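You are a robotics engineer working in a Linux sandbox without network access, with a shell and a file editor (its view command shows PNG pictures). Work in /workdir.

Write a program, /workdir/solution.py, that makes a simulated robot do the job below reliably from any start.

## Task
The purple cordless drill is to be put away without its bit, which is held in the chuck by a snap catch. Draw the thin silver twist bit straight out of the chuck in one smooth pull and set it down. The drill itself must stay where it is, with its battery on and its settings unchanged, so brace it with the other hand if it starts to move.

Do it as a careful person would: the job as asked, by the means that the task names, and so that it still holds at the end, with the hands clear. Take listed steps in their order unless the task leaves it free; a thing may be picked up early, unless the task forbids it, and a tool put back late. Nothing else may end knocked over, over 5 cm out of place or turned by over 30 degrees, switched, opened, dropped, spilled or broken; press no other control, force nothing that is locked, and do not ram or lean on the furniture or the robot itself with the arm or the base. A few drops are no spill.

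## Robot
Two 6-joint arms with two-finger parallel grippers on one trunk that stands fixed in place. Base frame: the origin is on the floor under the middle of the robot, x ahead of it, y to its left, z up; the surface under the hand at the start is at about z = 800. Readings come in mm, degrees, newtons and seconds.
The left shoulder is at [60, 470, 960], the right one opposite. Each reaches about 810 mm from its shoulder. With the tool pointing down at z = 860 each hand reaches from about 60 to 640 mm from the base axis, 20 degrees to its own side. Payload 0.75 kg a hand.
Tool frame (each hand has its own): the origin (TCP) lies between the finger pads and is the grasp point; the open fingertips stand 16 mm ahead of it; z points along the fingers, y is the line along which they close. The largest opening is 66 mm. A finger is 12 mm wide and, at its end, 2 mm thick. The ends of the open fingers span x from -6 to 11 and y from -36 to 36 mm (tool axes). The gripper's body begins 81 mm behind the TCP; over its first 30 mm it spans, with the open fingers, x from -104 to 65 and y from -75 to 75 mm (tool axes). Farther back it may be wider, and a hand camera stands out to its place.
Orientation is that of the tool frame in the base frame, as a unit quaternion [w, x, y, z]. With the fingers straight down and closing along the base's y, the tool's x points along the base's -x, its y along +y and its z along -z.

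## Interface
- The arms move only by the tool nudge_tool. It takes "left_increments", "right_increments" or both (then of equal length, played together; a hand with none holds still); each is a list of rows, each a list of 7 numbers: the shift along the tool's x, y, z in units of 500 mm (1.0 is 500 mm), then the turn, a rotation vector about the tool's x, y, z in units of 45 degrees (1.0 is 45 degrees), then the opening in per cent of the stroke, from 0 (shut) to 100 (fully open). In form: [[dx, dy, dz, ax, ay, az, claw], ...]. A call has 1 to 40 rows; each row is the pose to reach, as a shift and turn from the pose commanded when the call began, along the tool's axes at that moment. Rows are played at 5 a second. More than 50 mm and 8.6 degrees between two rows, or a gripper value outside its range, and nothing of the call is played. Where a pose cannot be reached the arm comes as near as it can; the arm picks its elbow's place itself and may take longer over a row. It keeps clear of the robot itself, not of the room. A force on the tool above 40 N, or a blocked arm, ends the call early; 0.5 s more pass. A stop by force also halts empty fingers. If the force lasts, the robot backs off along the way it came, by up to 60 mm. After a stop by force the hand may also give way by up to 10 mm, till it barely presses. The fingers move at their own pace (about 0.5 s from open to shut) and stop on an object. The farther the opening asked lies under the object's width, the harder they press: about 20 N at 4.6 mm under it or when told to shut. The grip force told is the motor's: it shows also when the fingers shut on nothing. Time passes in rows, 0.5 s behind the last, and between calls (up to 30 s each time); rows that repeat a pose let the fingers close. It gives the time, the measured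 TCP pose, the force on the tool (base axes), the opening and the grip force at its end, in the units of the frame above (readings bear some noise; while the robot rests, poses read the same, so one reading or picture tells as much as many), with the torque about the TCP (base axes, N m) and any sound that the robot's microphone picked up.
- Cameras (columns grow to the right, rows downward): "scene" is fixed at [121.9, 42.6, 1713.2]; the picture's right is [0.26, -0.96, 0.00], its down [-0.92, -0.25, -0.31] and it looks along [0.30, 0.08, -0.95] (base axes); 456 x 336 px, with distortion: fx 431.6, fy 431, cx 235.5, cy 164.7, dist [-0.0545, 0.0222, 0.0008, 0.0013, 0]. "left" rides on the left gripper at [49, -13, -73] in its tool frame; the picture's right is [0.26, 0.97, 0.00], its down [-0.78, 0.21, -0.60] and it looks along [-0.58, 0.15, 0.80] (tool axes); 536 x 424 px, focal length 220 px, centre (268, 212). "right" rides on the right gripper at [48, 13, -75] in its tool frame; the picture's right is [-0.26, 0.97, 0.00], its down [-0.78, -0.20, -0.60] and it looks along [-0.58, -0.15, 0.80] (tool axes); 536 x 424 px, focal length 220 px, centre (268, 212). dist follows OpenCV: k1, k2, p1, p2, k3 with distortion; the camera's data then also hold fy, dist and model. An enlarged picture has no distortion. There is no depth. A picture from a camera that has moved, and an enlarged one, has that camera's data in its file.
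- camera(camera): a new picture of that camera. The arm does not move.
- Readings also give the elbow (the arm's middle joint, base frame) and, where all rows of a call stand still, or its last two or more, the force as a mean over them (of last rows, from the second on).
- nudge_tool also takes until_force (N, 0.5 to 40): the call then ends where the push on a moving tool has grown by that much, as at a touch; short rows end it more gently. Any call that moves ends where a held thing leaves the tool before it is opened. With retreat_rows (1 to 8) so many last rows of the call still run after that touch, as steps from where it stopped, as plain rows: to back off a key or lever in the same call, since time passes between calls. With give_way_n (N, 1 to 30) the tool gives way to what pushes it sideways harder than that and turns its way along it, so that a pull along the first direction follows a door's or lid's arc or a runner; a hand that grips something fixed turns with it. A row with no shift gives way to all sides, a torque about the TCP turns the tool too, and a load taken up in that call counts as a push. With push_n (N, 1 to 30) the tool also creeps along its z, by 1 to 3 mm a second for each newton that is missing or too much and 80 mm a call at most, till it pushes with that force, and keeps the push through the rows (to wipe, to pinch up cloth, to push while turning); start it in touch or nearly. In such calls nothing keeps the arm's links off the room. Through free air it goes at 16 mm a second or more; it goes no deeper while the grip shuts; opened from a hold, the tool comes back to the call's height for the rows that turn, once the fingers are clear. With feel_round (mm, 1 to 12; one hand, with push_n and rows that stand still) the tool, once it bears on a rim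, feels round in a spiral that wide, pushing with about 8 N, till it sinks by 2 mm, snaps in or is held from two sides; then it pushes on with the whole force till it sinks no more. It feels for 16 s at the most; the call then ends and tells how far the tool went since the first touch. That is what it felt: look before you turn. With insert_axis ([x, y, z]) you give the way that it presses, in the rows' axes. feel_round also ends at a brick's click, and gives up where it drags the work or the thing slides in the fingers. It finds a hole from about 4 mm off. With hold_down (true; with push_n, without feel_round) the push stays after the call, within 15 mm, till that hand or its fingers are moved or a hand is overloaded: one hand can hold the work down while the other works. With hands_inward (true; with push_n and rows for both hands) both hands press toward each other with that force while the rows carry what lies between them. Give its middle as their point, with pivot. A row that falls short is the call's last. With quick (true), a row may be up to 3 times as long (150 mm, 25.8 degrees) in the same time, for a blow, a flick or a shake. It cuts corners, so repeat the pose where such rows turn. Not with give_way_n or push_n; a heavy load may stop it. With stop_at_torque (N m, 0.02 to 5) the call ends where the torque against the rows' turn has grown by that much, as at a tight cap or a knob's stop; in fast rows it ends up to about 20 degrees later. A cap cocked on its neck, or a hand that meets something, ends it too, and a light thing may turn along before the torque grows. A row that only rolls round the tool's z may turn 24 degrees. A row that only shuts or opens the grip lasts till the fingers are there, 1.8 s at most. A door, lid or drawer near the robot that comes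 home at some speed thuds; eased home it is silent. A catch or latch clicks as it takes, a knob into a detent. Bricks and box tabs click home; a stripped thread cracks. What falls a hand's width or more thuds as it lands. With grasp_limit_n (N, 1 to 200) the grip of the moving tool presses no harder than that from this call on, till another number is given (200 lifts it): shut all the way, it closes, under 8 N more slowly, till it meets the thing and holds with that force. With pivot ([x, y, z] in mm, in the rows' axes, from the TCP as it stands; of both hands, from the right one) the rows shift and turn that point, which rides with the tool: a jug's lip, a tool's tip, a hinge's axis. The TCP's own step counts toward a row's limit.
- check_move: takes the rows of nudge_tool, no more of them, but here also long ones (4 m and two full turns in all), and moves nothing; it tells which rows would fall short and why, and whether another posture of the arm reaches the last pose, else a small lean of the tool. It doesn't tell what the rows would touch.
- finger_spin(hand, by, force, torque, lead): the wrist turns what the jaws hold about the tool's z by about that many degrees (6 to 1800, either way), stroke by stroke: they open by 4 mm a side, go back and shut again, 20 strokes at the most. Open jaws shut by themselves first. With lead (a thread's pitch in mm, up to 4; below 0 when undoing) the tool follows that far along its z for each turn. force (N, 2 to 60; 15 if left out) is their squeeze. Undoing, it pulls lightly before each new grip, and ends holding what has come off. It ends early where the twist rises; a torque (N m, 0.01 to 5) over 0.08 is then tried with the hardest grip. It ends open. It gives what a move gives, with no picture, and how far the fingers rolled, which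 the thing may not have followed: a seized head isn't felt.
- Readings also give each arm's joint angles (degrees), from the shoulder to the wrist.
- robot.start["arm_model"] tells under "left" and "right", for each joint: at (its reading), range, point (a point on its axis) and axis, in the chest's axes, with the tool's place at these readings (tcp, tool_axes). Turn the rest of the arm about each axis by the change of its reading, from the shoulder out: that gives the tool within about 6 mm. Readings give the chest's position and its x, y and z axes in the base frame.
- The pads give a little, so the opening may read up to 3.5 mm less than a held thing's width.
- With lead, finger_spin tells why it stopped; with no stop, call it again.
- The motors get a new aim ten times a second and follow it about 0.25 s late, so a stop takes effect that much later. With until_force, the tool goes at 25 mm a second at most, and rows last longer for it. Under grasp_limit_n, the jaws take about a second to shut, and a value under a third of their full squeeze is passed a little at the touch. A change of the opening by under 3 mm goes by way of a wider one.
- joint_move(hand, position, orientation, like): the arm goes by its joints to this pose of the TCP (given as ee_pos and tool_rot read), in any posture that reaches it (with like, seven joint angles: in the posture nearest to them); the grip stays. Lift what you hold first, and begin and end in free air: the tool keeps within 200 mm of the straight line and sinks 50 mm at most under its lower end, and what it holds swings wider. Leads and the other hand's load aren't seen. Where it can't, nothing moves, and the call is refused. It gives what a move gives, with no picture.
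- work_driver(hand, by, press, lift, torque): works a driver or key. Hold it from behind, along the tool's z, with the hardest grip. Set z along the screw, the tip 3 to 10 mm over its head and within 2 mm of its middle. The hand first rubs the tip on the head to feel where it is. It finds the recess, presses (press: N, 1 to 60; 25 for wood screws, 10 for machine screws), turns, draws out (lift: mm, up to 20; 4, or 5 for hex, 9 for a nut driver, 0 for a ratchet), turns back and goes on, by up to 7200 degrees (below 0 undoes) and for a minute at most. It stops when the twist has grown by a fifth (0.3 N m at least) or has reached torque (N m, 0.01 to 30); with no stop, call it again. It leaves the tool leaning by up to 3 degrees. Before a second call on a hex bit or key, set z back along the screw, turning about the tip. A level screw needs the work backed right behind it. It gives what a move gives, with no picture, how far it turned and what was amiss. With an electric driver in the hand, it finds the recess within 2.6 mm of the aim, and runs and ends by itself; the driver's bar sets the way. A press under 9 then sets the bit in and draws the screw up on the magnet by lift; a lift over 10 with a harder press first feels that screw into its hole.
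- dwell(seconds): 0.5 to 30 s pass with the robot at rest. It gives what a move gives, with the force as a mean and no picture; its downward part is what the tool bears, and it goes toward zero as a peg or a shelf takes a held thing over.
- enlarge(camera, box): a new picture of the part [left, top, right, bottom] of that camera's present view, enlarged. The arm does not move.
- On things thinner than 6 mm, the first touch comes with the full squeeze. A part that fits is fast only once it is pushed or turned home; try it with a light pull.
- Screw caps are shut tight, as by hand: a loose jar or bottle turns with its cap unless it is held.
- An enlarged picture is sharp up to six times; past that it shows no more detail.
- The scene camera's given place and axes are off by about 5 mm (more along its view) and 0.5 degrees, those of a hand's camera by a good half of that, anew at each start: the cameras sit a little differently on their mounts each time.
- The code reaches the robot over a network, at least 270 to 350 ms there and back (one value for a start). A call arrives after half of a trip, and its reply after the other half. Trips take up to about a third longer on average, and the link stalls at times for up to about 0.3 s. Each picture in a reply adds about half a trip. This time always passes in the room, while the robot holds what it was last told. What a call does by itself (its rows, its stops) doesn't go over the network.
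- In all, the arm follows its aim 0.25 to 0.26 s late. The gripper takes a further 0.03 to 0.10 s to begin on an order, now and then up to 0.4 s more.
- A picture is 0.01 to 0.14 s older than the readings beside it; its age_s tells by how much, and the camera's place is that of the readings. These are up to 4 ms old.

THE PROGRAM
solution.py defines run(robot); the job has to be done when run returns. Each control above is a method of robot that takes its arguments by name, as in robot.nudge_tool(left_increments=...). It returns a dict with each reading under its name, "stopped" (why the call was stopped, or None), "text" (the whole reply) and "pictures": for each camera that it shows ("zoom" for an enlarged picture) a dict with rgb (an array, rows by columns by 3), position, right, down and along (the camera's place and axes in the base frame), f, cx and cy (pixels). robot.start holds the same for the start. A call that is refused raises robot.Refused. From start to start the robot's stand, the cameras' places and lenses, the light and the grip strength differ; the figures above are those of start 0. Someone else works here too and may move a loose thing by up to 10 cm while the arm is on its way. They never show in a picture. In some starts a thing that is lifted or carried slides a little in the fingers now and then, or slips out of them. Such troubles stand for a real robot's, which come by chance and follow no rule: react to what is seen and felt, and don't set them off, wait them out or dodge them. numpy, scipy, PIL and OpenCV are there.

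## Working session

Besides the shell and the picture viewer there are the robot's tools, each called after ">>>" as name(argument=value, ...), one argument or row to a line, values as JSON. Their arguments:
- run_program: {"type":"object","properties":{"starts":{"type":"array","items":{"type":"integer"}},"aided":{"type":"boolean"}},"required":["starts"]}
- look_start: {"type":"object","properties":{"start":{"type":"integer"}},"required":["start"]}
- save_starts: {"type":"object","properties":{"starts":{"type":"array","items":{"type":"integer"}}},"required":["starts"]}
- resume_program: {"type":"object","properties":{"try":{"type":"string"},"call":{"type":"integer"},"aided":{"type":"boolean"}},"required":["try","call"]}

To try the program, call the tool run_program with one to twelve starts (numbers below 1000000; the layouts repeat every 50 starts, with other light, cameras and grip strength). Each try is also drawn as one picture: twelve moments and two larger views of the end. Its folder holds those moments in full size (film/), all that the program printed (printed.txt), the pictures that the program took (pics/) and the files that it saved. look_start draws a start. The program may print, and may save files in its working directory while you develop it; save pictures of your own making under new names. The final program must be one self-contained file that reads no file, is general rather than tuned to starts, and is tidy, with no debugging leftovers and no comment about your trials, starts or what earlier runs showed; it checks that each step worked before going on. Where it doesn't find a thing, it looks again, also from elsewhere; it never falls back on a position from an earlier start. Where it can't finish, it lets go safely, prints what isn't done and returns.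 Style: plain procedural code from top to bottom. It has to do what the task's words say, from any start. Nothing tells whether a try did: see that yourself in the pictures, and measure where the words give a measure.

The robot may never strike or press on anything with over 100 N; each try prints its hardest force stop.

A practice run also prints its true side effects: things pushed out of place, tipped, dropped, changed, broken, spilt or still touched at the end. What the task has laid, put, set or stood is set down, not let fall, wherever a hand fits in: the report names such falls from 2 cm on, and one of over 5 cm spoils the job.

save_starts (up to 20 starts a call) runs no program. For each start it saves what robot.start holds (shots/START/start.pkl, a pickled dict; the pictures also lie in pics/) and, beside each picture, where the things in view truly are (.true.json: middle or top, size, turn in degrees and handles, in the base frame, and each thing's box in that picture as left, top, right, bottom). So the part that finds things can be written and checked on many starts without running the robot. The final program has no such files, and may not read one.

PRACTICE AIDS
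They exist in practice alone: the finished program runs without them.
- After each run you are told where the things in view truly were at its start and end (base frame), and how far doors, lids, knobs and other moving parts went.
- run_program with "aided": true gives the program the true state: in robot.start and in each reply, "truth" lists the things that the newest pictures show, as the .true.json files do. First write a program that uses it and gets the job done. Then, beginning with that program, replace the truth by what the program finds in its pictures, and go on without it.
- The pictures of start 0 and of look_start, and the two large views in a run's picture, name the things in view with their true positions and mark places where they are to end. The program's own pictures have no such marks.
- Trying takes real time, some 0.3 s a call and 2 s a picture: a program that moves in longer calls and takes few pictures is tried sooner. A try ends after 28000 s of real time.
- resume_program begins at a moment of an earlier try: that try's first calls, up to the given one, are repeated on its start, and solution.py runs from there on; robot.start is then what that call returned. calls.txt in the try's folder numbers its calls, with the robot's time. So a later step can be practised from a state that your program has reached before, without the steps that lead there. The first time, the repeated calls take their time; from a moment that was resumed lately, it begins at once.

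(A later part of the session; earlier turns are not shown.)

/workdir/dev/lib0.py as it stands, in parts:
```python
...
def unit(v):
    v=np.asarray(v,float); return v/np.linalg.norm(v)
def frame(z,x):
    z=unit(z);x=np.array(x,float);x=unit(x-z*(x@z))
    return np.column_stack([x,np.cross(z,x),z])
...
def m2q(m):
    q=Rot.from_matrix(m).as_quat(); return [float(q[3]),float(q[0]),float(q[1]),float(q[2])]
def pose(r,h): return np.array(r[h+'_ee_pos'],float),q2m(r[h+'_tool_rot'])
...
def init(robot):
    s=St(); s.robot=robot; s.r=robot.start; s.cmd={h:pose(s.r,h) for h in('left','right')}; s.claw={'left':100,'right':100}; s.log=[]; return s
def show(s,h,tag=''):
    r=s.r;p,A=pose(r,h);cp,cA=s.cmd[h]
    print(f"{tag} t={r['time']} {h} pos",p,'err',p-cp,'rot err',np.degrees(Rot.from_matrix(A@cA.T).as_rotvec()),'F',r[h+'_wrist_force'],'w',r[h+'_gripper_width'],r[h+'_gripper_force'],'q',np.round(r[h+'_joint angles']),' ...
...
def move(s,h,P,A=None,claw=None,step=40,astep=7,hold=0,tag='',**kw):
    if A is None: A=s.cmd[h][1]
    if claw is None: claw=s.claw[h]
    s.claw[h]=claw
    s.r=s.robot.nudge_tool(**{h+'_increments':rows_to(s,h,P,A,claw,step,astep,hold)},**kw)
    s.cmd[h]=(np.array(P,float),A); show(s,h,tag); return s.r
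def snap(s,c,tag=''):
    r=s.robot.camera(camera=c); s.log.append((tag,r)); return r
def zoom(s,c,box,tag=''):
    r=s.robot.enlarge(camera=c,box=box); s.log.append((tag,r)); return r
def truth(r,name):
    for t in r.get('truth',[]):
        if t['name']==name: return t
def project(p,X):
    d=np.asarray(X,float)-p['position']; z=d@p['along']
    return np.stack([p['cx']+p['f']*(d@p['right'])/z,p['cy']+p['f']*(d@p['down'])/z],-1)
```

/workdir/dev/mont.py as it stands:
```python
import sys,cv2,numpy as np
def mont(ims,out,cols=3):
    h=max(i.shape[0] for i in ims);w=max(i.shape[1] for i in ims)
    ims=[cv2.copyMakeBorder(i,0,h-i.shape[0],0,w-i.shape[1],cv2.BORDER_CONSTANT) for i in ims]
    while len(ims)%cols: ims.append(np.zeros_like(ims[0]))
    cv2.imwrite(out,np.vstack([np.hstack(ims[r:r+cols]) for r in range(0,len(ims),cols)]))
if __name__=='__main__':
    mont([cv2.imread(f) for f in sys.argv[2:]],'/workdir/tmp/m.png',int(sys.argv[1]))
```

>>> run_program(
  starts=[5],
  aided=true,
)

```text
start 5: the program ran to its end; ended at 32 s after 26 calls; force stops 1, the hardest at 40 N; side effects: drill bit is still touched; picture: runs/006_start5/film.png
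truly, at the start (base frame, mm): drill chuck middle [466.0, 90.0, 963.0], turned to -0.0 degrees (shut 0.0, open 360.0); drill clutch ring middle [465.0, 83.0, 933.0], turned to 300.0 degrees (shut 0.0, open 300.0); drill trigger middle [466.0, 121.0, 897.0], slid to -0.0 (shut 0.0, open 8.0); drill direction switch middle [470.0, 100.0, 887.0], slid to -4.0 (shut -4.0, open 4.0); drill gear switch middle [464.0, 37.0, 898.0], slid to 0.0 (shut 0.0, open 10.0); cordless drill middle [465.0, 123.0, 862.0], turned -92.0 degrees; drill battery middle [470.0, 239.0, 859.0], turned -92.0 degrees; battery latch middle [508.0, 234.0, 889.0], turned to -0.0 degrees (shut 0.0, open 10.0); guitar tone knob middle [620.0, -133.0, 853.0], turned to 150.0 degrees (shut 0.0, open 300.0); guitar volume knob middle [648.0, -149.0, 853.0], turned to 0.0 degrees (shut 0.0, open 300.0)
truly, at the end (base frame, mm): drill chuck middle [466.0, 89.0, 963.0], turned to -0.4 degrees (shut 0.0, open 360.0); twist bit middle [467.0, 98.0, 1001.0], turned -93.0 degrees; drill clutch ring middle [466.0, 81.0, 933.0], turned to 300.0 degrees (shut 0.0, open 300.0); drill trigger middle [467.0, 120.0, 897.0], slid to -0.0 (shut 0.0, open 8.0); drill gear switch middle [463.0, 36.0, 898.0], slid to 0.0 (shut 0.0, open 10.0); cordless drill middle [465.0, 122.0, 862.0], turned -92.0 degrees; battery latch middle [509.0, 233.0, 889.0], turned to -0.0 degrees (shut 0.0, open 10.0); drill battery middle [471.0, 238.0, 860.0], turned -92.0 degrees; guitar tone knob middle [620.0, -133.0, 853.0], turned to 150.0 degrees (shut 0.0, open 300.0); guitar volume knob middle [648.0, -149.0, 853.0], turned to 0.0 degrees (shut 0.0, open 300.0); pickup selector switch middle [677.0, -163.0, 858.0], turned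 to -28.0 degrees (shut -28.0, open 28.0); parts tray middle [772.0, 224.0, 820.0], turned -93.0 degrees
truly, parts that move: drill chuck turns from 0 (shut) to 360 (open) degrees: -0 at the start, -0.4 to -0 on the way, -0.4 at the end; drill clutch ring turns from 0 (shut) to 300 (open) degrees: 300 at the start, 300 to 300 on the way, 300 at the end; drill trigger slides from 0 (shut) to 8 (open) mm: -0 at the start, -0 to -0 on the way, -0 at the end; drill direction switch slides from -4 (shut) to 4 (open) mm: -4 at the start, -4 to -4 on the way, -4 at the end; drill gear switch slides from 0 (shut) to 10 (open) mm: 0 at the start, 0 to 0 on the way, 0 at the end; battery latch turns from 0 (shut) to 10 (open) degrees: -0 at the start, -0 to -0 on the way, -0 at the end; guitar tone knob turns from 0 (shut) to 300 (open) degrees: 150 at the start, 150 to 150 on the way, 150 at the end; guitar volume knob turns from 0 (shut) to 300 (open) degrees: 0 at the start, 0 to 0 on the way, 0 at the end
. ] rot err [1.4 0.8 0.4] F [4.7, -9.1, -7.9] w 2.9 32.8 q [  60.   25.    0.  104. -108.   67.  145.] stop None
[]
     cordless drill [466.0, 121.0, 862.0] -91.0 14 None None
     twist bit [469.0, 98.0, 1001.0] -92.0 14 None None
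     drill chuck [468.0, 88.0, 963.0] None None [0.02, 0.24, 0.97] -0.2
pull t=22.0 left pos [ 464.1  111.5 1013.6] err [  1.7  -1.6 -17.9] rot err [1.5 1.2 0.4] F [5.8, -12.5, -10.0] w 2.9 32.8 q [  60.   25.    0.  104. -108.   66.  145.] stop None
[]
     cordless drill [466.0, 121.0, 862.0] -91.0 14 None None
     twist bit [469.0, 98.0, 1001.0] -91.0 14 None None
     drill chuck [468.0, 88.0, 963.0] None None [0.02, 0.24, 0.97] -0.1
pull t=24.1 left pos [ 463.8  111.6 1013.7] err [  1.4  -2.5 -21.7] rot err [1.7 1.6 0.3] F [6.5, -13.7, -13.0] w 2.9 32.1 q [  60.   24.    0.  104. -108.   66.  144.] stop None
[]
     cordless drill [466.0, 121.0, 862.0] -91.0 14 None None
     twist bit [468.0, 98.0, 1001.0] -91.0 14 None None
     drill chuck [468.0, 88.0, 963.0] None None [0.02, 0.24, 0.97] -0.1
pull t=26.2 left pos [ 463.5  111.7 1013.8] err [  1.1  -3.4 -25.5] rot err [1.8 1.9 0.2] F [8.5, -16.5, -14.9] w 2.9 32.9 q [  60.   24.    0.  104. -107.   66.  144.] stop None
[]
     cordless drill [466.0, 121.0, 862.0] -91.0 14 None None
     twist bit [468.0, 98.0, 1001.0] -92.0 14 None None
     drill chuck [467.0, 89.0, 963.0] None None [0.02, 0.24, 0.97] -0.2
pull t=28.3 left pos [ 463.1  111.9 1013.9] err [  0.6  -4.2 -29.3] rot err [1.9 2.3 0.2] F [7.5, -13.8, -16.5] w 2.9 32.8 q [  60.   24.    0.  104. -107.   65.  144.] stop None
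[]
     cordless drill [466.0, 121.0, 862.0] -91.0 14 None None
     twist bit [467.0, 98.0, 1001.0] -92.0 14 None None
     drill chuck [467.0, 89.0, 963.0] None None [0.01, 0.24, 0.97] -0.3
pull t=30.3 left pos [ 462.7  111.7 1014.2] err [ -0.1 -13.7 -65.8] rot err [ 3.3  4.1 -0.3] F [0.0, 0.5, 0.5] w 3.1 33.0 q [  60.   23.    0.  104. -106.   64.  141.] stop stopped in row 3 (left hand): the force on the tool passed its limit at 40 N (the readings are from after the stop); the commanded pose is now the measured one
     cordless drill [465.0, 122.0, 862.0] -92.0 14 None None
     twist bit [467.0, 98.0, 1001.0] -93.0 14 None None
     drill chuck [466.0, 89.0, 963.0] None None [0.02, 0.24, 0.97] -0.4
     cordless drill [465.0, 122.0, 862.0] -92.0 14 None None
     twist bit [467.0, 98.0, 1001.0] -93.0 14 None None
     drill chuck [466.0, 89.0, 963.0] None None [0.02, 0.24, 0.97] -0.4
```

```bash
cd /workdir; grep -v "^ \|^\[" runs/006_start5/printed.txt | cut -c1-200 | head -9; ls runs/006_start5/pics/*.png; python3 - <<'E'
import sys;sys.path.insert(0,'dev')
import cv2,glob
from mont import mont
f=sorted(glob.glob('runs/006_start5/pics/*_left.png'))[1:]
mont([cv2.imread(x)[:280,100:440] for x in (f[0],f[1],f[5],f[-1])]+[cv2.imread(sorted(glob.glob('runs/006_start5/film/*'))[-1])[:,:]][:0],'tmp/m.png',4)
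E
```

```text
right away t=1.9 right pos [ 251.7 -297.1 1099.2] err [ 1.7  2.9 -0.8] rot err [0.5 0.  0.1] F [8.1, 7.4, 6.3] w 66.3 0.1 q [ 42. -18.   0. 102.   0.  97.  42.] stop None
above t=3.9 left pos [ 363.   106.9 1104.5] err [-3.2  3.5  1.2] rot err [0.1 0.5 0.3] F [-8.7, 16.0, -8.6] w 66.1 0.2 q [ 61.  12.   0.  71. -26.  83.  61.] stop None
90 t=7.0 left pos [ 405.6  102.1 1019.5] err [-0.6 -1.4  5.7] rot err [-0.9  0.  -0. ] F [0.9, -2.2, 6.2] w 66.1 0.0 q [  68.   22.    0.  109. -104.   73.  148.] stop None
90 t=9.1 left pos [ 460.6  109.9 1014.5] err [-1.6  1.7  2.4] rot err [-0.2  0.1  0.3] F [-9.0, 13.4, 1.8] w 26.0 0.1 q [  61.   25.    0.  104. -109.   68.  147.] stop None
shut t=11.7 left pos [ 462.7  111.9 1013.6] err [0.5 3.7 1.5] rot err [0.4 0.3 0.7] F [-4.4, 10.3, 2.4] w 2.9 32.8 q [  61.   25.    0.  104. -109.   68.  147.] stop None
pull t=13.8 left pos [ 462.9  111.8 1013.6] err [ 0.7  2.6 -2.4] rot err [0.6 0.2 0.6] F [-4.0, 5.3, -0.4] w 2.9 33.0 q [  61.   25.    0.  104. -109.   68.  146.] stop None
pull t=15.8 left pos [ 463.4  111.6 1013.3] err [ 1.1  1.4 -6.6] rot err [0.9 0.3 0.7] F [-1.9, 1.6, -3.0] w 2.9 33.5 q [  60.   25.    0.  104. -109.   67.  146.] stop None
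pull t=18.0 left pos [ 463.9  111.5 1013.4] err [  1.6   0.3 -10.4] rot err [1.2 0.5 0.6] F [-0.3, -1.9, -5.3] w 2.9 33.3 q [  60.   25.    0.  104. -109.   67.  146.] stop None
pull t=20.0 left pos [ 464.2  111.5 1013.6] err [  1.9  -0.7 -14. ] rot err [1.4 0.8 0.4] F [4.7, -9.1, -7.9] w 2.9 32.8 q [  60.   25.    0.  104. -108.   67.  145.] stop None
runs/006_start5/pics/000_left.png
runs/006_start5/pics/000_right.png
runs/006_start5/pics/000_scene.png
runs/006_start5/pics/006_left.png
runs/006_start5/pics/008_left.png
runs/006_start5/pics/011_left.png
runs/006_start5/pics/013_left.png
runs/006_start5/pics/015_left.png
runs/006_start5/pics/018_left.png
runs/006_start5/pics/020_left.png
runs/006_start5/pics/022_left.png
runs/006_start5/pics/025_left.png
runs/006_start5/pics/027_left.png
runs/006_start5/pics/029_left.png
runs/006_start5/pics/030_scene.png
```

View /workdir/tmp/m.png

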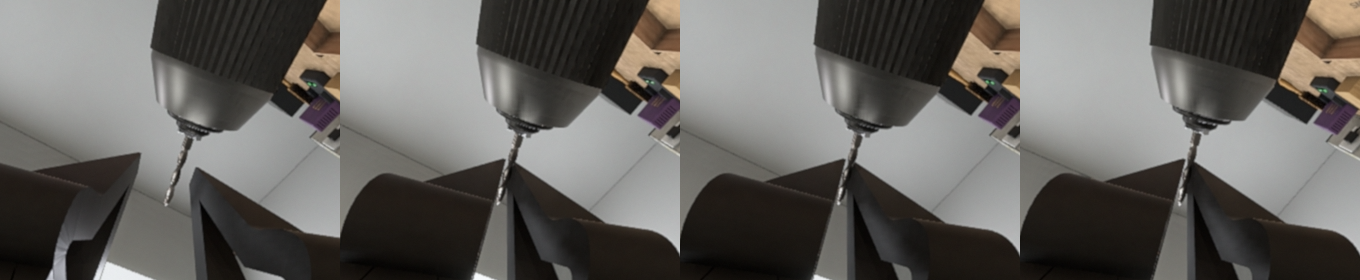

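View /workdir/runs/006_start5/film.png

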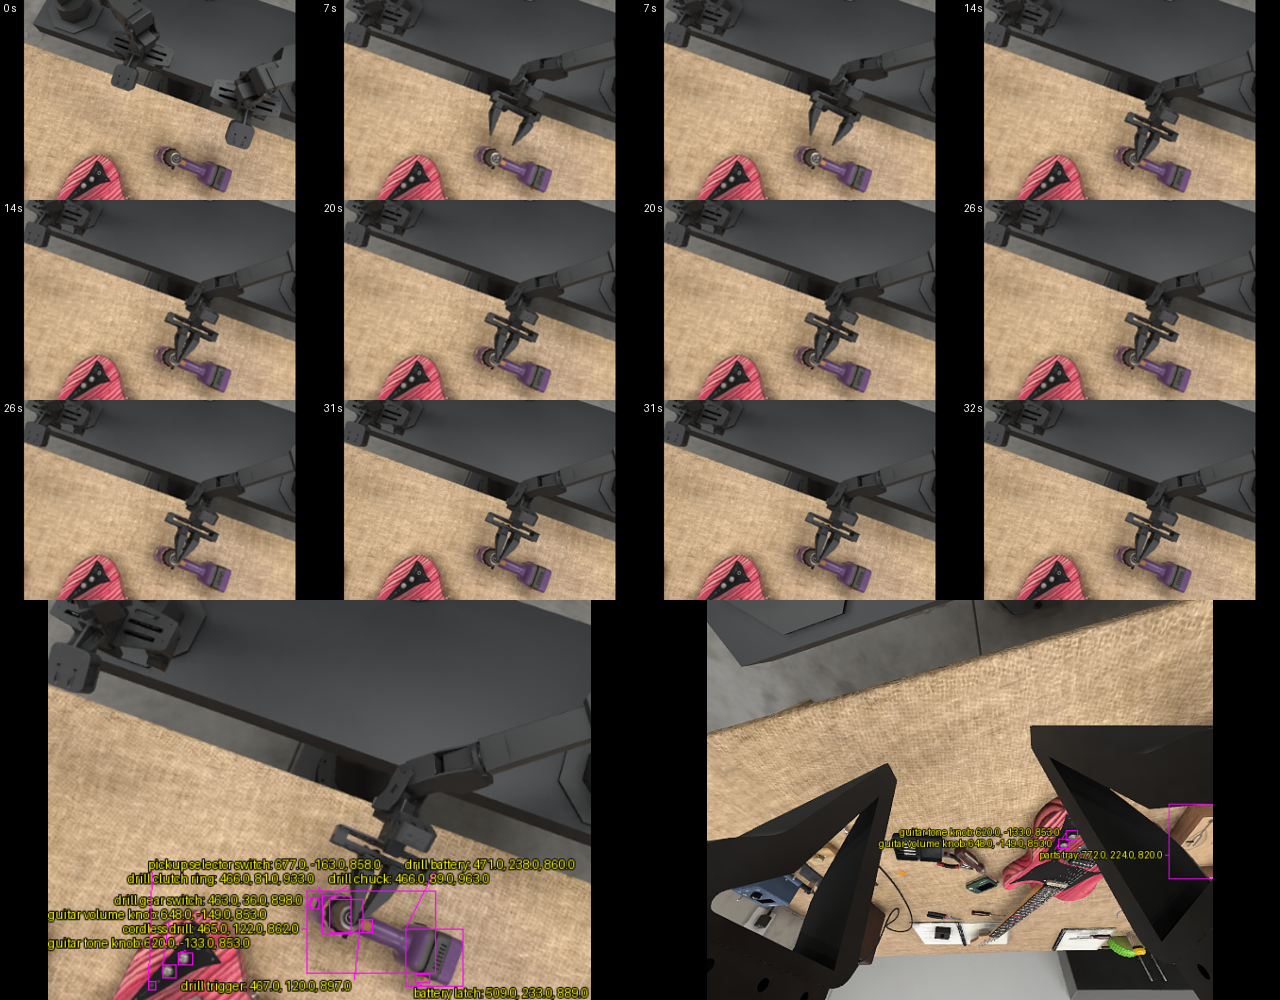

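```bash
cd /workdir/dev; python3 - <<'E'
s=open('lib0.py').read()
s=s.replace("s.cmd[h]=(np.array(P,float),A); show(s,h,tag); return s.r","s.cmd[h]=(np.array(P,float),A); s.moves.append((tag,h,s.cmd[h],s.r))\n    if s.verbose: show(s,h,tag)\n    if s.r['stopped'] and 'measured one' in s.r['stopped']: s.cmd[h]=pose(s.r,h)\n    return s.r")
s=s.replace("s.log=[];","s.log=[]; s.moves=[]; s.verbose=False;")
s+='''
def save(s): pickle.dump((s.log,s.moves),open('log.pkl','wb'))
def zoom_at(s,c,p,X,half,tag=''):
    u=project(p,X);h,w=p['rgb'].shape[:2];a=half*w/h
    x=int(np.clip(u[0]-a,0,w-2*a));y=int(np.clip(u[1]-half,0,h-2*half))
    return zoom(s,c,[x,y,int(x+2*a),y+2*half],tag)
def tr(r):
    for n in ('cordless drill','twist bit','drill chuck'):
        t=truth(r,n)
        if t: print('    ',n,t['centre'],t.get('yaw'),t.get('tilt'),t.get('axis'),t.get('now'),end='')
    print()
'''
open('lib0.py','w').write(s)
E
cat > e3.py <<'E'
def run(robot):
    s=init(robot)
    ch=truth(robot.start,'drill chuck'); N=np.array(ch['pivot']); ax=unit([.0085,.245,.9695])
    move(s,'right',[250,-300,1100],tag='right away')
    G=N+ax*22
    r=snap(s,'scene'); zoom_at(s,'scene',r['pictures']['scene'],N,28)
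    d=unit(np.r_[G[:2]-[60,470],0]); h=unit(d-ax*(d@ax))
    A=frame(h,-ax)
    move(s,'left',G-h*100+[0,0,90],frame(h*.5-ax*.87,-h),tag='above')
    for ang,dist,up in ((45,50,10),(60,40,0),(75,40,0),(90,70,0),(90,70,30),(90,35,0)):
        z=h*np.sin(np.radians(ang))-ax*np.cos(np.radians(ang))
        move(s,'left',G-z*dist+ax*up,frame(z,-ax-h*.3*(ang<90)),hold=2,tag=f'v{ang}')
        r=snap(s,'left',f'v{ang}'); zoom_at(s,'left',r['pictures']['left'],N-ax*8,90,f'v{ang}')
    P=G-h*70
    move(s,'left',P,A,hold=2,tag='id')
    for k in range(3):
        for v in (2,4,6,8,14,8,6,4,2,0,-2,-4,-6,0):
            move(s,'left',P+A[:,k]*v,A,hold=1,tag=f'id{k}')
    move(s,'left',G-h*20,A,hold=2,tag='near')
    r=snap(s,'left','near'); zoom_at(s,'left',r['pictures']['left'],N-ax*8,90,'near')
    save(s)
E
cat lib0.py e3.py > ../solution.py
```

```text
(no output)
```

>>> run_program(
  starts=[5],
  aided=true,
)

```text
start 5: the program ran to its end; ended at 81 s after 68 calls; force stops 0; side effects: none; picture: runs/007_start5/film.png
truly, at the start (base frame, mm): drill chuck middle [466.0, 90.0, 963.0], turned to -0.0 degrees (shut 0.0, open 360.0); drill clutch ring middle [465.0, 83.0, 933.0], turned to 300.0 degrees (shut 0.0, open 300.0); drill trigger middle [466.0, 121.0, 897.0], slid to -0.0 (shut 0.0, open 8.0); drill direction switch middle [470.0, 100.0, 887.0], slid to -4.0 (shut -4.0, open 4.0); drill gear switch middle [464.0, 37.0, 898.0], slid to 0.0 (shut 0.0, open 10.0); cordless drill middle [465.0, 123.0, 862.0], turned -92.0 degrees; drill battery middle [470.0, 239.0, 859.0], turned -92.0 degrees; battery latch middle [508.0, 234.0, 889.0], turned to -0.0 degrees (shut 0.0, open 10.0); guitar tone knob middle [620.0, -133.0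, 853.0], turned to 150.0 degrees (shut 0.0, open 300.0); guitar volume knob middle [648.0, -149.0, 853.0], turned to 0.0 degrees (shut 0.0, open 300.0)
truly, at the end (base frame, mm): drill chuck middle [466.0, 90.0, 963.0], turned to -0.0 degrees (shut 0.0, open 360.0); twist bit middle [466.0, 100.0, 1001.0], turned -92.0 degrees; drill clutch ring middle [465.0, 83.0, 933.0], turned to 300.0 degrees (shut 0.0, open 300.0); drill trigger middle [466.0, 121.0, 897.0], slid to -0.0 (shut 0.0, open 8.0); drill direction switch middle [470.0, 100.0, 887.0], slid to -4.0 (shut -4.0, open 4.0); drill gear switch middle [464.0, 37.0, 898.0], slid to 0.0 (shut 0.0, open 10.0); cordless drill middle [465.0, 123.0, 862.0], turned -92.0 degrees; battery latch middle [508.0, 234.0, 889.0], turned to -0.0 degrees (shut 0.0, open 10.0); drill battery middle [470.0, 239.0, 859.0], turned -92.0 degrees; guitar tone knob middle [620.0, -133.0, 853.0], turned to 150.0 degrees (shut 0.0, open 300.0); guitar volume knob middle [648.0, -149.0, 853.0], turned to 0.0 degrees (shut 0.0, open 300.0); pickup selector switch middle [677.0, -163.0, 858.0], turned to -28.0 degrees (shut -28.0, open 28.0); parts tray middle [772.0, 224.0, 820.0], turned -93.0 degrees
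truly, parts that move: drill chuck turns from 0 (shut) to 360 (open) degrees: -0 at the start, -0 to -0 on the way, -0 at the end; drill clutch ring turns from 0 (shut) to 300 (open) degrees: 300 at the start, 300 to 300 on the way, 300 at the end; drill trigger slides from 0 (shut) to 8 (open) mm: -0 at the start, -0 to -0 on the way, -0 at the end; drill direction switch slides from -4 (shut) to 4 (open) mm: -4 at the start, -4 to -4 on the way, -4 at the end; drill gear switch slides from 0 (shut) to 10 (open) mm: 0 at the start, 0 to 0 on the way, 0 at the end; battery latch turns from 0 (shut) to 10 (open) degrees: -0 at the start, -0 to -0 on the way, -0 at the end; guitar tone knob turns from 0 (shut) to 300 (open) degrees: 150 at the start, 150 to 150 on the way, 150 at the end; guitar volume knob turns from 0 (shut) to 300 (open) degrees: 0 at the start, 0 to 0 on the way, 0 at the end
```

```bash
cd /workdir/dev; cat > v2.py <<'E'
from lib0 import *
import cv2
from mont import mont
log,moves=pickle.load(open('../runs/007_start5/log.pkl','rb'))
ims=[r['pictures']['zoom']['rgb'][:,:,::-1] for t,r in log if 'zoom' in r['pictures']]
mont([ims[i] for i in (0,1,2,3,5,7)],'../tmp/m.png',3)
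P0=None
for tag,h,(P,A),r in moves:
    if tag.startswith('id'):
        p,a=pose(r,h)
        if P0 is None:P0=P
        print(tag,A.T@(P-P0),A.T@(p-P0),'F',A.T@r['left_wrist_force'])
print(r['left_joint angles'])
E
python3 v2.py
```

```text
id [0. 0. 0.] [ 0.1  2.7 31.9] F [ 8.   1.6 14.5]
id0 [2. 0. 0.] [-0.6  2.5 31.5] F [ 5.9  2.3 12.8]
id0 [ 4. -0. -0.] [-1.2  2.4 30.9] F [ 3.5  1.7 12.3]
id0 [6. 0. 0.] [-2.   2.5 31.1] F [1.2 0.5 9.8]
id0 [ 8. -0. -0.] [-3.   2.2 31.1] F [-0.8  1.2  9.5]
id0 [14. -0. -0.] [-3.4  0.5 30. ] F [-4.5 -1.8  5.4]
id0 [ 8. -0. -0.] [-0.4  1.1 29.1] F [ 2.7 -0.3 -1.3]
id0 [6. 0. 0.] [-0.1  3.4 29. ] F [1.6 2.  1.6]
id0 [ 4. -0. -0.] [ 0.   3.5 29. ] F [ 5.6  1.4 -2.4]
id0 [2. 0. 0.] [ 0.7  3.9 29.1] F [ 8.5  2.1 -1.1]
id0 [0. 0. 0.] [ 1.4  3.5 28.9] F [ 9.3  1.7 -3.4]
id0 [-2. -0. -0.] [ 1.9  3.7 28.9] F [11.5  1.9 -3.7]
id0 [-4.  0.  0.] [ 0.2  3.6 29.3] F [11.7  1.1 -3.4]
id0 [-6. -0. -0.] [-1.3  3.8 30.3] F [10.5  0.7 -2.5]
id0 [0. 0. 0.] [-5.1  3.  31.2] F [2.5 1.4 5.3]
id1 [-0.  2. -0.] [-5.4  3.4 31.2] F [ 2.9 -1.6  4.7]
id1 [-0.  4.  0.] [-6.6  5.4 31.3] F [ 2.7 -1.7  2.5]
id1 [-0.  6.  0.] [-6.8  7.1 31.5] F [ 0.4 -1.7  1.9]
id1 [-0.  8. -0.] [-7.8  8.9 31.6] F [0.8 0.  2.5]
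id1 [ 0. 14. -0.] [-9.4 14.9 31.4] F [-0.5 -1.4  1.4]
id1 [-0.  8. -0.] [-8.6  9.7 31.5] F [2.3 2.2 1.6]
id1 [-0.  6.  0.] [-8.5  8.5 31.4] F [3.2 2.1 1.7]
id1 [-0.  4.  0.] [-8.2  6.5 31.6] F [2.8 2.1 1.6]
id1 [-0.  2. -0.] [-7.7  4.9 31.5] F [3.3 1.9 1.4]
id1 [0. 0. 0.] [-7.4  3.  31.5] F [2.8 2.4 0.7]
id1 [ 0. -2.  0.] [-6.7  1.4 31.5] F [4.1 2.9 1.9]
id1 [ 0. -4. -0.] [-6.   0.  31.3] F [5.3 4.  2.1]
id1 [ 0. -6. -0.] [-5.5 -1.4 30.9] F [6.6 0.5 3.5]
id1 [0. 0. 0.] [-5.9  0.6 30.8] F [2.4 0.6 5.2]
id2 [-0.  0.  2.] [-6.2  0.8 30.9] F [ 0.5  0.7 -5.4]
id2 [0. 0. 4.] [-7.9  0.8 32.9] F [ -1.3   0.5 -11.3]
id2 [ 0. -0.  6.] [-9.7  0.3 33.8] F [ -2.6  -1.2 -12.6]
id2 [-0. -0.  8.] [-10.8   0.1  36.6] F [ -3.8  -1.7 -13.5]
id2 [-0. -0. 14.] [-9.   0.4 42.8] F [ -3.8   1.  -13.2]
id2 [-0. -0.  8.] [-6.6  1.  40.9] F [0.9 0.4 8.8]
id2 [ 0. -0.  6.] [-4.2  1.7 38.7] F [ 2.7  0.7 11.1]
id2 [0. 0. 4.] [-2.8  2.  37.3] F [ 4.5  0.6 13. ]
id2 [-0.  0.  2.] [-0.4  2.5 35.1] F [ 6.5  0.1 13.7]
id2 [0. 0. 0.] [ 0.   2.7 32.6] F [ 8.2  1.1 14.8]
id2 [ 0. -0. -2.] [-0.8  2.7 31. ] F [ 7.7  0.4 14.6]
id2 [-0. -0. -4.] [-2.   2.3 28.7] F [ 7.7  0.4 15.2]
id2 [-0.  0. -6.] [-1.9  2.2 27.1] F [ 8.7  0.  14. ]
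id2 [0. 0. 0.] [-4.2  2.1 28.7] F [ 4.   0.6 -7.7]
[41.0, 14.4, 0.0, 117.4, 175.0, 36.0, -165.2]
```

View /workdir/tmp/m.png

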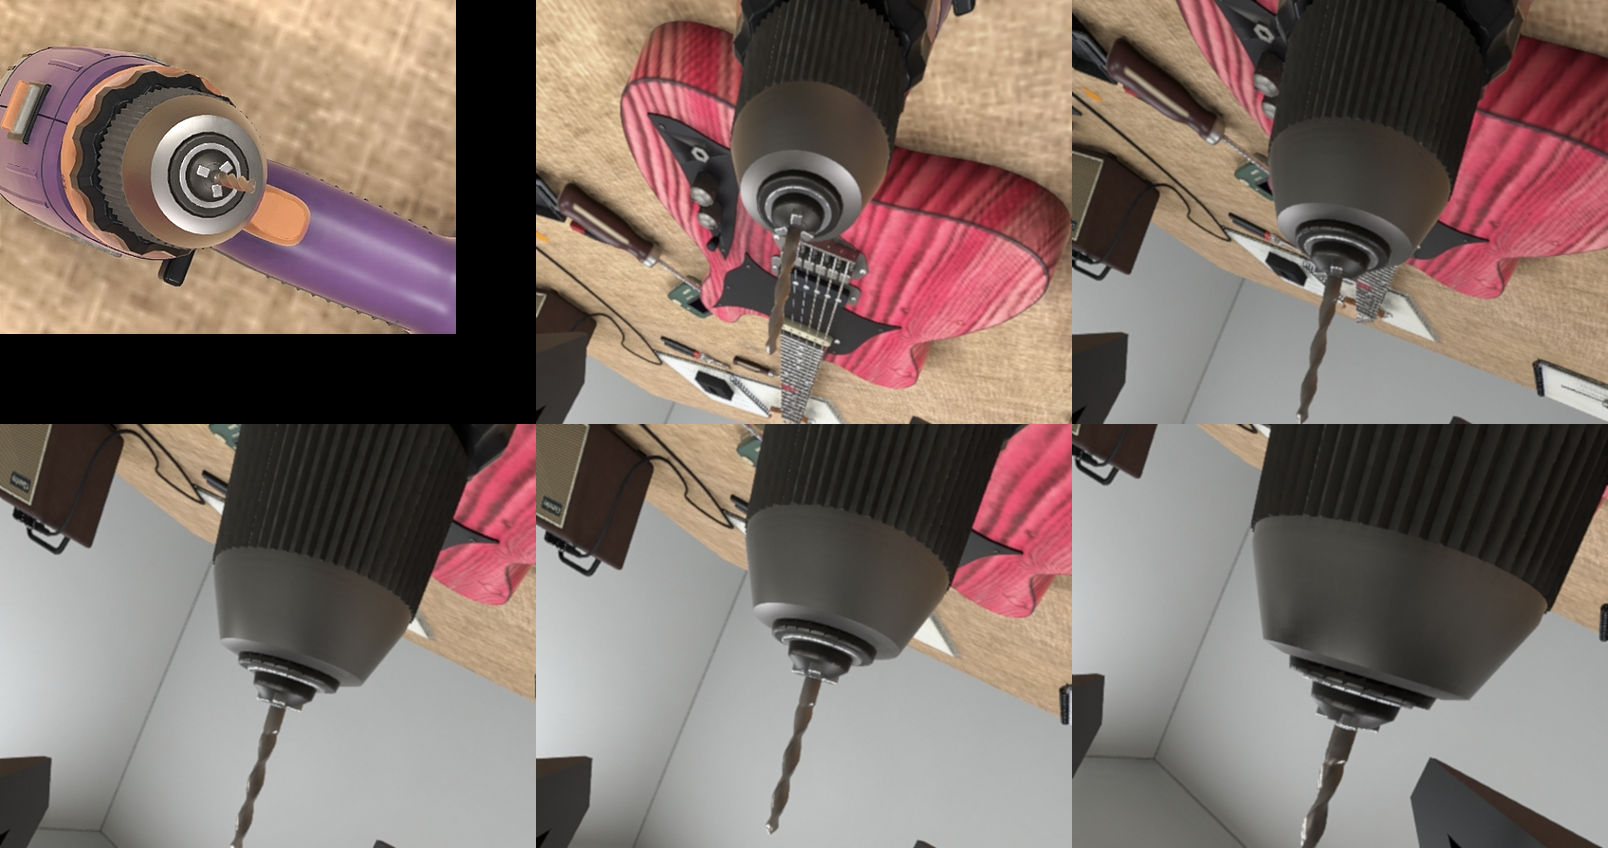

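```bash
cd /workdir/dev; cat > v3.py <<'E'
from lib0 import *
import cv2
from mont import mont
from scipy.optimize import least_squares
from scipy.ndimage import map_coordinates, gaussian_filter
np.set_printoptions(precision=2)
pics=[]
for run in ('007_start5',):
    log,moves=pickle.load(open(f'../runs/{run}/log.pkl','rb'))
    pics+=[r['pictures']['zoom'] for t,r in log if 'zoom' in r['pictures']]
log=pickle.load(open('../runs/005_start5/log.pkl','rb'))
pics+=[r['pictures']['zoom'] for t,r in log if 'zoom' in r['pictures']]
pickle.dump(pics,open('zpics.pkl','wb'))
print([(p['rgb'].shape,p['f']) for p in pics])
p=pics[0]
im=cv2.resize(p['rgb'][70:270,120:320,::-1],None,fx=4,fy=4,interpolation=cv2.INTER_CUBIC)
cv2.imwrite('../tmp/m.png',im)
print(np.linalg.norm(p['position']-[466,92,968]), (np.array([466,92,968])-p['position'])@p['along'])
g=cv2.GaussianBlur(p['rgb'].astype(np.float32),(0,0),.8)
E
python3 v3.py
```

```text
[((334, 456, 3), 2547.5), ((424, 536, 3), 519.0), ((424, 536, 3), 519.0), ((424, 536, 3), 519.0), ((424, 536, 3), 519.0), ((424, 536, 3), 519.0), ((424, 536, 3), 519.0), ((424, 536, 3), 519.0), ((424, 536, 3), 583.9)]
753.5718744751557 733.2703099999999
```

View /workdir/tmp/m.png

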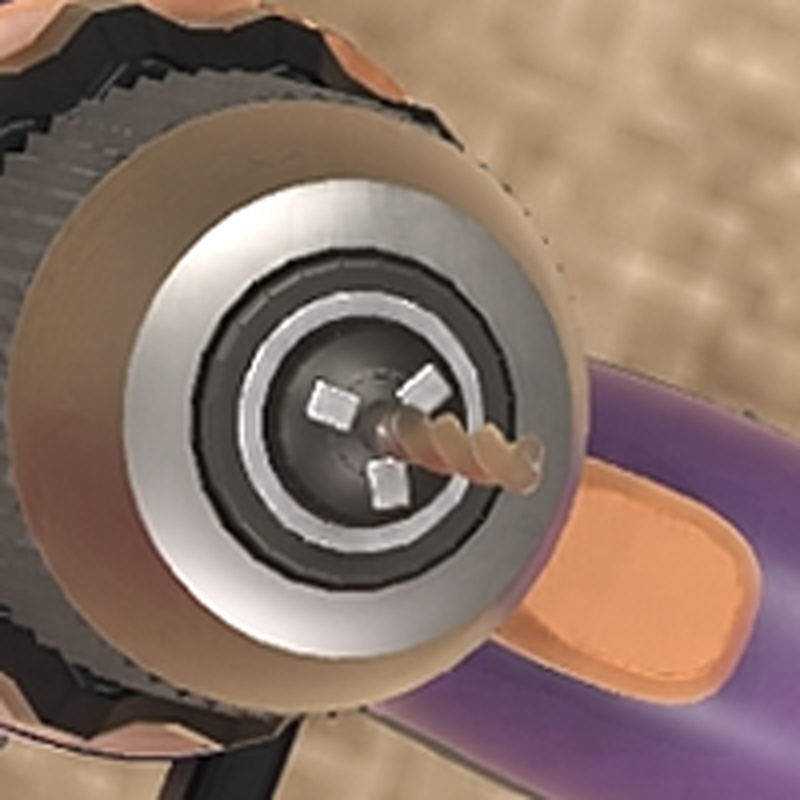

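```bash
cd /workdir/dev; cat > v4.py <<'E'
from lib0 import *
import cv2
from mont import mont
from scipy.optimize import least_squares
np.set_printoptions(precision=2)
pics=pickle.load(open('zpics.pkl','rb'))[1:]
N0=np.array([466,98,992.]);ax=unit([.0085,.245,.9695])
def outline(N,a,eye,pr):
    t0,t1,r0,r1,r2,t3,r3=pr
    d=eye-N;h=d@a;u=d-h*a;rho=np.linalg.norm(u);u=u/rho;v=np.cross(a,u)
    P=[];T=[]
    for (ta,ra),(tb,rb),n in (((t0-22,r0),(t0,r0),10),((t0,r1),(t1,r2),8)):
        m=(rb-ra)/(tb-ta);c=np.clip((ra+m*(h-ta))/rho,-.99,.99)
        for s in(-1,1):
            e=c*u+s*np.sqrt(1-c*c)*v
            for f in np.linspace(.12,.88,n):
                P.append(N+a*(ta+f*(tb-ta))+e*(ra+f*(rb-ra)));T.append(a+m*e)
    for t,r in((t0,r1),(t1,r2)):
        for th in np.radians(np.linspace(-65,65,14)):
            e=np.cos(th)*u+np.sin(th)*v;P.append(N+a*t+e*r);T.append(np.cross(a,e))
    return np.array(P),np.array(T)
def edges(g,U,n,w):
    k=np.arange(-w-1,w+1.01,.5);t=np.stack([-n[:,1],n[:,0]],1)
    pr=0
    for o in (-3,-1.5,0,1.5,3):
        X=(U[:,None]+n[:,None]*k[None,:,None]+t[:,None]*o).astype(np.float32)
        pr=pr+cv2.remap(g,X[...,0],X[...,1],cv2.INTER_LINEAR,borderMode=cv2.BORDER_REPLICATE)/5
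    G=np.linalg.norm(pr[:,4:]-pr[:,:-4],axis=2);kk=k[2:-2]
    i=np.argmax(G*np.exp(-(kk/w)**2),1)
    ok=(U[:,0]>3)&(U[:,1]>3)&(U[:,0]<g.shape[1]-3)&(U[:,1]<g.shape[0]-3)&(G[np.arange(len(i)),i]>.25)
    return U+n*kk[i,None],ok
def unpack(x): return N0+x[:3],unit(ax+x[3]*np.array([1,0,0])+x[4]*np.cross(ax,[1,0,0]))
pr=np.array([-26,-9.5,21.8,21.5,16.4,36,0.])
# hand-picked nose (bit root) and tip pixels for a first guess
root={0:(259,228),1:(263,274),2:(277,283),4:(278,254),6:(274,303),7:(307,215)}
tip={0:(235,354),1:(229,420),4:(235,409),7:(253,381)}
sel=list(root);X=[]
for i in sel:
    p=pics[i];d=(N0-p['position'])@p['along'];u=root[i]
    N=p['position']+d*(p['along']+p['right']*(u[0]-p['cx'])/p['f']+p['down']*(u[1]-p['cy'])/p['f'])
    X.append(np.r_[N-N0,0,0])
X=np.array(X)
G=[cv2.GaussianBlur(np.sqrt(pics[i]['rgb'].astype(np.float32)),(0,0),.8) for i in sel]
for w in (25,25,18,12,8,5,4,3,3):
    M=[]
    for j,i in enumerate(sel):
        p=pics[i];P,T=outline(*unpack(X[j]),p['position'],pr);U=project(p,P);t=project(p,P+T*.1)-U;t/=np.linalg.norm(t,axis=1)[:,None];n=np.stack([t[:,1],-t[:,0]],1)
        M.append((n,*edges(G[j],U,n,w)))
    def f(z):
        q=pr.copy();q[[0,1,2,4,5]]=z[:5];r=[]
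        for j,i in enumerate(sel):
            x=z[5+5*j:10+5*j];p=pics[i];N,a=unpack(x);n,E,ok=M[j]
            r.append(((project(p,outline(N,a,p['position'],q)[0])-E)*n).sum(1)*ok)
            r.append((project(p,N)-root[i])*.3)
            if i in tip:r.append((project(p,N+a*q[5])-tip[i])*2)
            r.append(x[3:]*10)
        return np.concatenate(r)
    s=least_squares(f,np.r_[pr[[0,1,2,4,5]],X.ravel()],loss='cauchy',f_scale=max(.7,w/5),max_nfev=15)
    pr[[0,1,2,4,5]]=s.x[:5];X=s.x[5:].reshape(-1,5);print(w,pr,np.median(abs(s.fun)))
ims=[]
for j,i in enumerate(sel):
    p=pics[i];im=p['rgb'][:,:,::-1].copy();N,a=unpack(X[j]);print(i,X[j][:3],np.degrees(X[j][3:]))
    for u in project(p,np.vstack([outline(N,a,p['position'],pr)[0],N,N+a*pr[5]])):cv2.circle(im,tuple(np.round(u).astype(int)),1,(0,255,0),-1)
    ims.append(im[:,130:500])
mont(ims[2:],'../tmp/m.png',4)
E
python3 v4.py
```

```text
25 [-26.14  -7.81  20.65  21.5   15.78  33.08   0.  ] 1.2656925031254924
25 [-27.21  -9.45  20.01  21.5   15.99  34.77   0.  ] 1.0669737261743784
18 [-27.13 -10.24  20.21  21.5   16.45  36.08   0.  ] 1.1243521510342551
12 [-27.26 -10.9   20.14  21.5   16.51  37.36   0.  ] 0.9283864256528881
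8 [-26.96 -10.97  20.23  21.5   16.42  37.39   0.  ] 0.6737873157415488
5 [-26.65 -10.84  20.16  21.5   16.27  36.99   0.  ] 0.4952551668466687
4 [-26.52 -10.8   20.14  21.5   16.23  36.72   0.  ] 0.3911281497663944
3 [-26.48 -10.76  20.13  21.5   16.22  36.69   0.  ] 0.3604967742397892
3 [-26.49 -10.74  20.16  21.5   16.22  36.73   0.  ] 0.32032720462959785
0 [0.41 1.45 7.54] [17.28 -8.5 ]
1 [3.8  0.28 4.04] [ 20.41 -13.13]
2 [7.09 3.91 4.9 ] [10.45 -7.59]
4 [7.57 3.12 5.14] [11.63 -8.41]
6 [7.84 1.86 3.51] [ 8.58 -4.68]
7 [ 2.93  6.83 -2.27] [8.22 0.16]
```

```bash
cd /workdir/dev; sed -i 's/(((t0-22,r0),(t0,r0),10)/(((t0-22,r0),(t0,r1+.2),10)/; s/r.append(x\[3:\]\*10)/r.append(x[3:]*(w*10-20))/' v4.py; python3 v4.py
```

```text
25 [-26.11  -7.85  21.17  21.5   15.67  34.79   0.  ] 1.834353802984527
25 [-26.19  -7.6   21.56  21.5   15.67  33.05   0.  ] 1.607796669398455
18 [-26.1   -7.58  21.2   21.5   15.44  32.95   0.  ] 1.2307562384331443
12 [-25.69  -7.4   21.37  21.5   15.16  32.68   0.  ] 0.8065723676704932
8 [-24.98  -7.    22.01  21.5   14.88  32.85   0.  ] 0.5144161094605466
5 [-24.09  -6.29  22.35  21.5   14.77  33.65   0.  ] 0.27985797534267687
4 [-23.97  -6.18  22.33  21.5   14.7   33.8    0.  ] 0.23879106583604703
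3 [-23.85  -6.12  22.3   21.5   14.68  33.82   0.  ] 0.11820062801253275
3 [-23.84  -6.11  22.3   21.5   14.67  33.84   0.  ] 0.07763176370154756
0 [ 1.79 -1.84  2.65] [-0.48  0.9 ]
1 [0.79 3.82 4.53] [-8.78  6.9 ]
2 [5.71 4.69 4.92] [-6.76  3.05]
4 [6.8  3.61 5.04] [-5.16  2.45]
6 [3.05 3.47 1.1 ] [ 0.16 -1.21]
7 [-3.07  4.99 -5.01] [ 1.2  -1.19]
```

View /workdir/tmp/m.png

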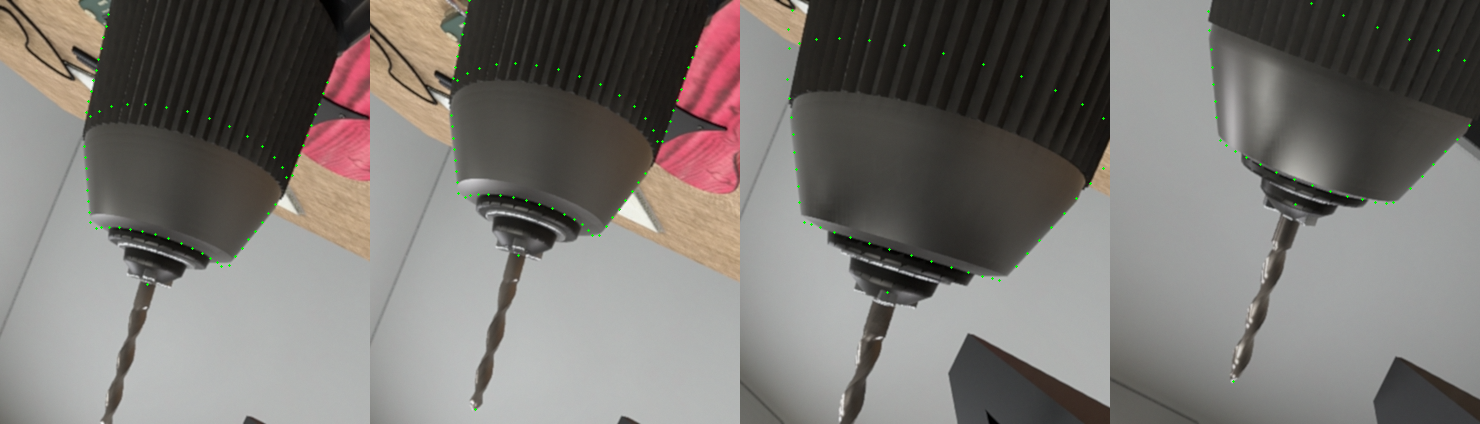

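```bash
cd /workdir/dev; sed -i 's/pr=np.array(\[-26,-9.5,21.8,21.5,16.4,36,0.\])/pr=np.array([-22,-8.5,22.3,21.5,16.4,36,0.])/; s/for w in (25,25,18,12,8,5,4,3,3)/for w in (25,25,25,18,18,12,12,8,8,5,4,3,3)/; s/q=pr.copy();q\[\[0,1,2,4,5\]\]=z\[:5\];r=\[\]/q=pr.copy();q[[0,1,2,4,5]]=z[:5];r=[(q-pr)*(100 if w>12 else 0)]/; s/root\[i\])\*.3/root[i])*.1/; s/x\[3:\]\*(w\*10-20)/x[3:]*(w*3)/' v4.py; python3 v4.py | tail -8
```

```text
3 [-22.3   -8.72  22.34  21.5   16.14  34.99   0.  ] 0.044057505899473756
3 [-22.3   -8.73  22.34  21.5   16.13  35.     0.  ] 0.037259416041361716
0 [ 1.39 -1.91  1.48] [-1.25  1.3 ]
1 [ 5.42 -0.08  4.72] [-2.7   1.65]
2 [8.92 2.59 4.78] [-2.15  0.14]
4 [8.96 2.02 4.76] [-2.09  0.39]
6 [8.39 1.2  3.97] [-2.39  0.13]
7 [ 6.07  7.47 -1.97] [ 0.67 -1.3 ]
```

```bash
cd /workdir/dev; cat >> lib0.py <<'E'
def jmove(s,h,P,A,like=None,tag=''):
    kw={} if like is None else {'like':[float(v) for v in like]}
    s.r=s.robot.joint_move(hand=h,position=[float(v) for v in P],orientation=m2q(A),**kw)
    s.cmd[h]=(np.array(P,float),A); s.moves.append((tag,h,s.cmd[h],s.r))
    if s.verbose: show(s,h,tag)
    return s.r
E
cat > e4.py <<'E'
def run(robot):
    s=init(robot); s.verbose=True
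    ch=truth(robot.start,'drill chuck'); N=np.array(ch['pivot']); ax=unit([.0085,.245,.9695])
    move(s,'right',[250,-300,1100],tag='right away')
    G=N+ax*22
    d=unit(np.r_[G[:2]-[60,470],0]); h=unit(d-ax*(d@ax))
    A=frame(h,-ax)
    r=jmove(s,'left',G-h*90+[0,0,110],A,like=[45,10,0,120,0,-55,0],tag='jm'); print(r['text'][-300:])
    for c in (100,70,45,25,0):
        move(s,'left',s.cmd['left'][0],A,claw=c,hold=3,tag=f'c{c}')
        zoom(s,'left',[170,110,360,260],f'c{c}')
    move(s,'left',G-h*70,A,claw=100,hold=2,tag='standoff')
    snap(s,'left')
    save(s)
E
cat lib0.py e4.py > ../solution.py
```

```text
(no output)
```

>>> run_program(
  starts=[5],
  aided=true,
)

```text
start 5: the program crashed; ended at 3 s after 2 calls; force stops 0; side effects: none; picture: runs/008_start5/film.png
truly, at the start (base frame, mm): drill chuck middle [466.0, 90.0, 963.0], turned to -0.0 degrees (shut 0.0, open 360.0); drill clutch ring middle [465.0, 83.0, 933.0], turned to 300.0 degrees (shut 0.0, open 300.0); drill trigger middle [466.0, 121.0, 897.0], slid to -0.0 (shut 0.0, open 8.0); drill direction switch middle [470.0, 100.0, 887.0], slid to -4.0 (shut -4.0, open 4.0); drill gear switch middle [464.0, 37.0, 898.0], slid to 0.0 (shut 0.0, open 10.0); cordless drill middle [465.0, 123.0, 862.0], turned -92.0 degrees; drill battery middle [470.0, 239.0, 859.0], turned -92.0 degrees; battery latch middle [508.0, 234.0, 889.0], turned to -0.0 degrees (shut 0.0, open 10.0); guitar tone knob middle [620.0, -133.0, 853.0], turned to 150.0 degrees (shut 0.0, open 300.0); guitar volume knob middle [648.0, -149.0, 853.0], turned to 0.0 degrees (shut 0.0, open 300.0)
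truly, at the end (base frame, mm): drill chuck middle [466.0, 90.0, 963.0], turned to -0.0 degrees (shut 0.0, open 360.0); drill clutch ring middle [465.0, 83.0, 933.0], turned to 300.0 degrees (shut 0.0, open 300.0); drill trigger middle [466.0, 121.0, 897.0], slid to -0.0 (shut 0.0, open 8.0); drill direction switch middle [470.0, 100.0, 887.0], slid to -4.0 (shut -4.0, open 4.0); cordless drill middle [465.0, 123.0, 862.0], turned -92.0 degrees; drill battery middle [470.0, 239.0, 859.0], turned -92.0 degrees; battery latch middle [508.0, 234.0, 889.0], turned to -0.0 degrees (shut 0.0, open 10.0); drill gear switch middle [464.0, 37.0, 898.0], slid to 0.0 (shut 0.0, open 10.0)
truly, parts that move: drill chuck turns from 0 (shut) to 360 (open) degrees: -0 at the start, -0 to -0 on the way, -0 at the end; drill clutch ring turns from 0 (shut) to 300 (open) degrees: 300 at the start, 300 to 300 on the way, 300 at the end; drill trigger slides from 0 (shut) to 8 (open) mm: -0 at the start, -0 to -0 on the way, -0 at the end; drill direction switch slides from -4 (shut) to 4 (open) mm: -4 at the start, -4 to -4 on the way, -4 at the end; drill gear switch slides from 0 (shut) to 10 (open) mm: 0 at the start, 0 to 0 on the way, 0 at the end; battery latch turns from 0 (shut) to 10 (open) degrees: -0 at the start, -0 to -0 on the way, -0 at the end; guitar tone knob turns from 0 (shut) to 300 (open) degrees: 150 at the start, 150 to 150 on the way, 150 at the end; guitar volume knob turns from 0 (shut) to 300 (open) degrees: 0 at the start, 0 to 0 on the way, 0 at the end
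right away t=1.9 right pos [ 251.7 -297.1 1099.2] err [ 1.7  2.9 -0.8] rot err [0.5 0.  0.1] F [8.1, 7.4, 6.3] w 66.3 0.1 q [ 42. -18.   0. 102.   0.  97.  42.] stop None
Traceback (most recent call last):
  File "solution.py", line 67, in run
    r=jmove(s,'left',G-h*90+[0,0,110],A,like=[45,10,0,120,0,-55,0],tag='jm'); print(r['text'][-300:])
  File "solution.py", line 56, in jmove
    s.r=s.robot.joint_move(hand=h,position=[float(v) for v in P],orientation=m2q(A),**kw)
        ~~~~~~~~~~~~~~~~~~^^^^^^^^^^^^^^^^^^^^^^^^^^^^^^^^^^^^^^^^^^^^^^^^^^^^^^^^^^^^^^^
Refused: it found no way there; nothing moved
```

```bash
cd /workdir/dev; cat > e4.py <<'E'
def run(robot):
    s=init(robot); s.verbose=True
    ch=truth(robot.start,'drill chuck'); N=np.array(ch['pivot']); ax=unit([.0085,.245,.9695])
    move(s,'right',[250,-300,1100],tag='right away')
    G=N+ax*22
    d=unit(np.r_[G[:2]-[60,470],0]); h=unit(d-ax*(d@ax))
    A=frame(h,-ax); up=np.array([0,0,1.])
    def tj(P,A,like,tag):
        try: jmove(s,'left',P,A,like,tag); return True
        except robot.Refused as e: print(tag,e)
    like=[45,10,0,120,0,-55,0]
    P=G-h*90+[0,0,110]
    tj(P,frame(d*.7-up*.7,-up),[45,0,0,100,0,20,0],'45')
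    tj(P,frame(d,-up),[45,0,0,100,0,-20,0],'90')
    tj(P,A,like,'A')
    for c in (100,70,45,25,0):
        move(s,'left',s.cmd['left'][0],claw=c,hold=3,tag=f'c{c}')
        zoom(s,'left',[170,110,360,260],f'c{c}')
    move(s,'left',G-h*70,A,claw=100,hold=2,tag='standoff')
    snap(s,'left')
    save(s)
E
cat lib0.py e4.py > ../solution.py
```

```text
(no output)
```

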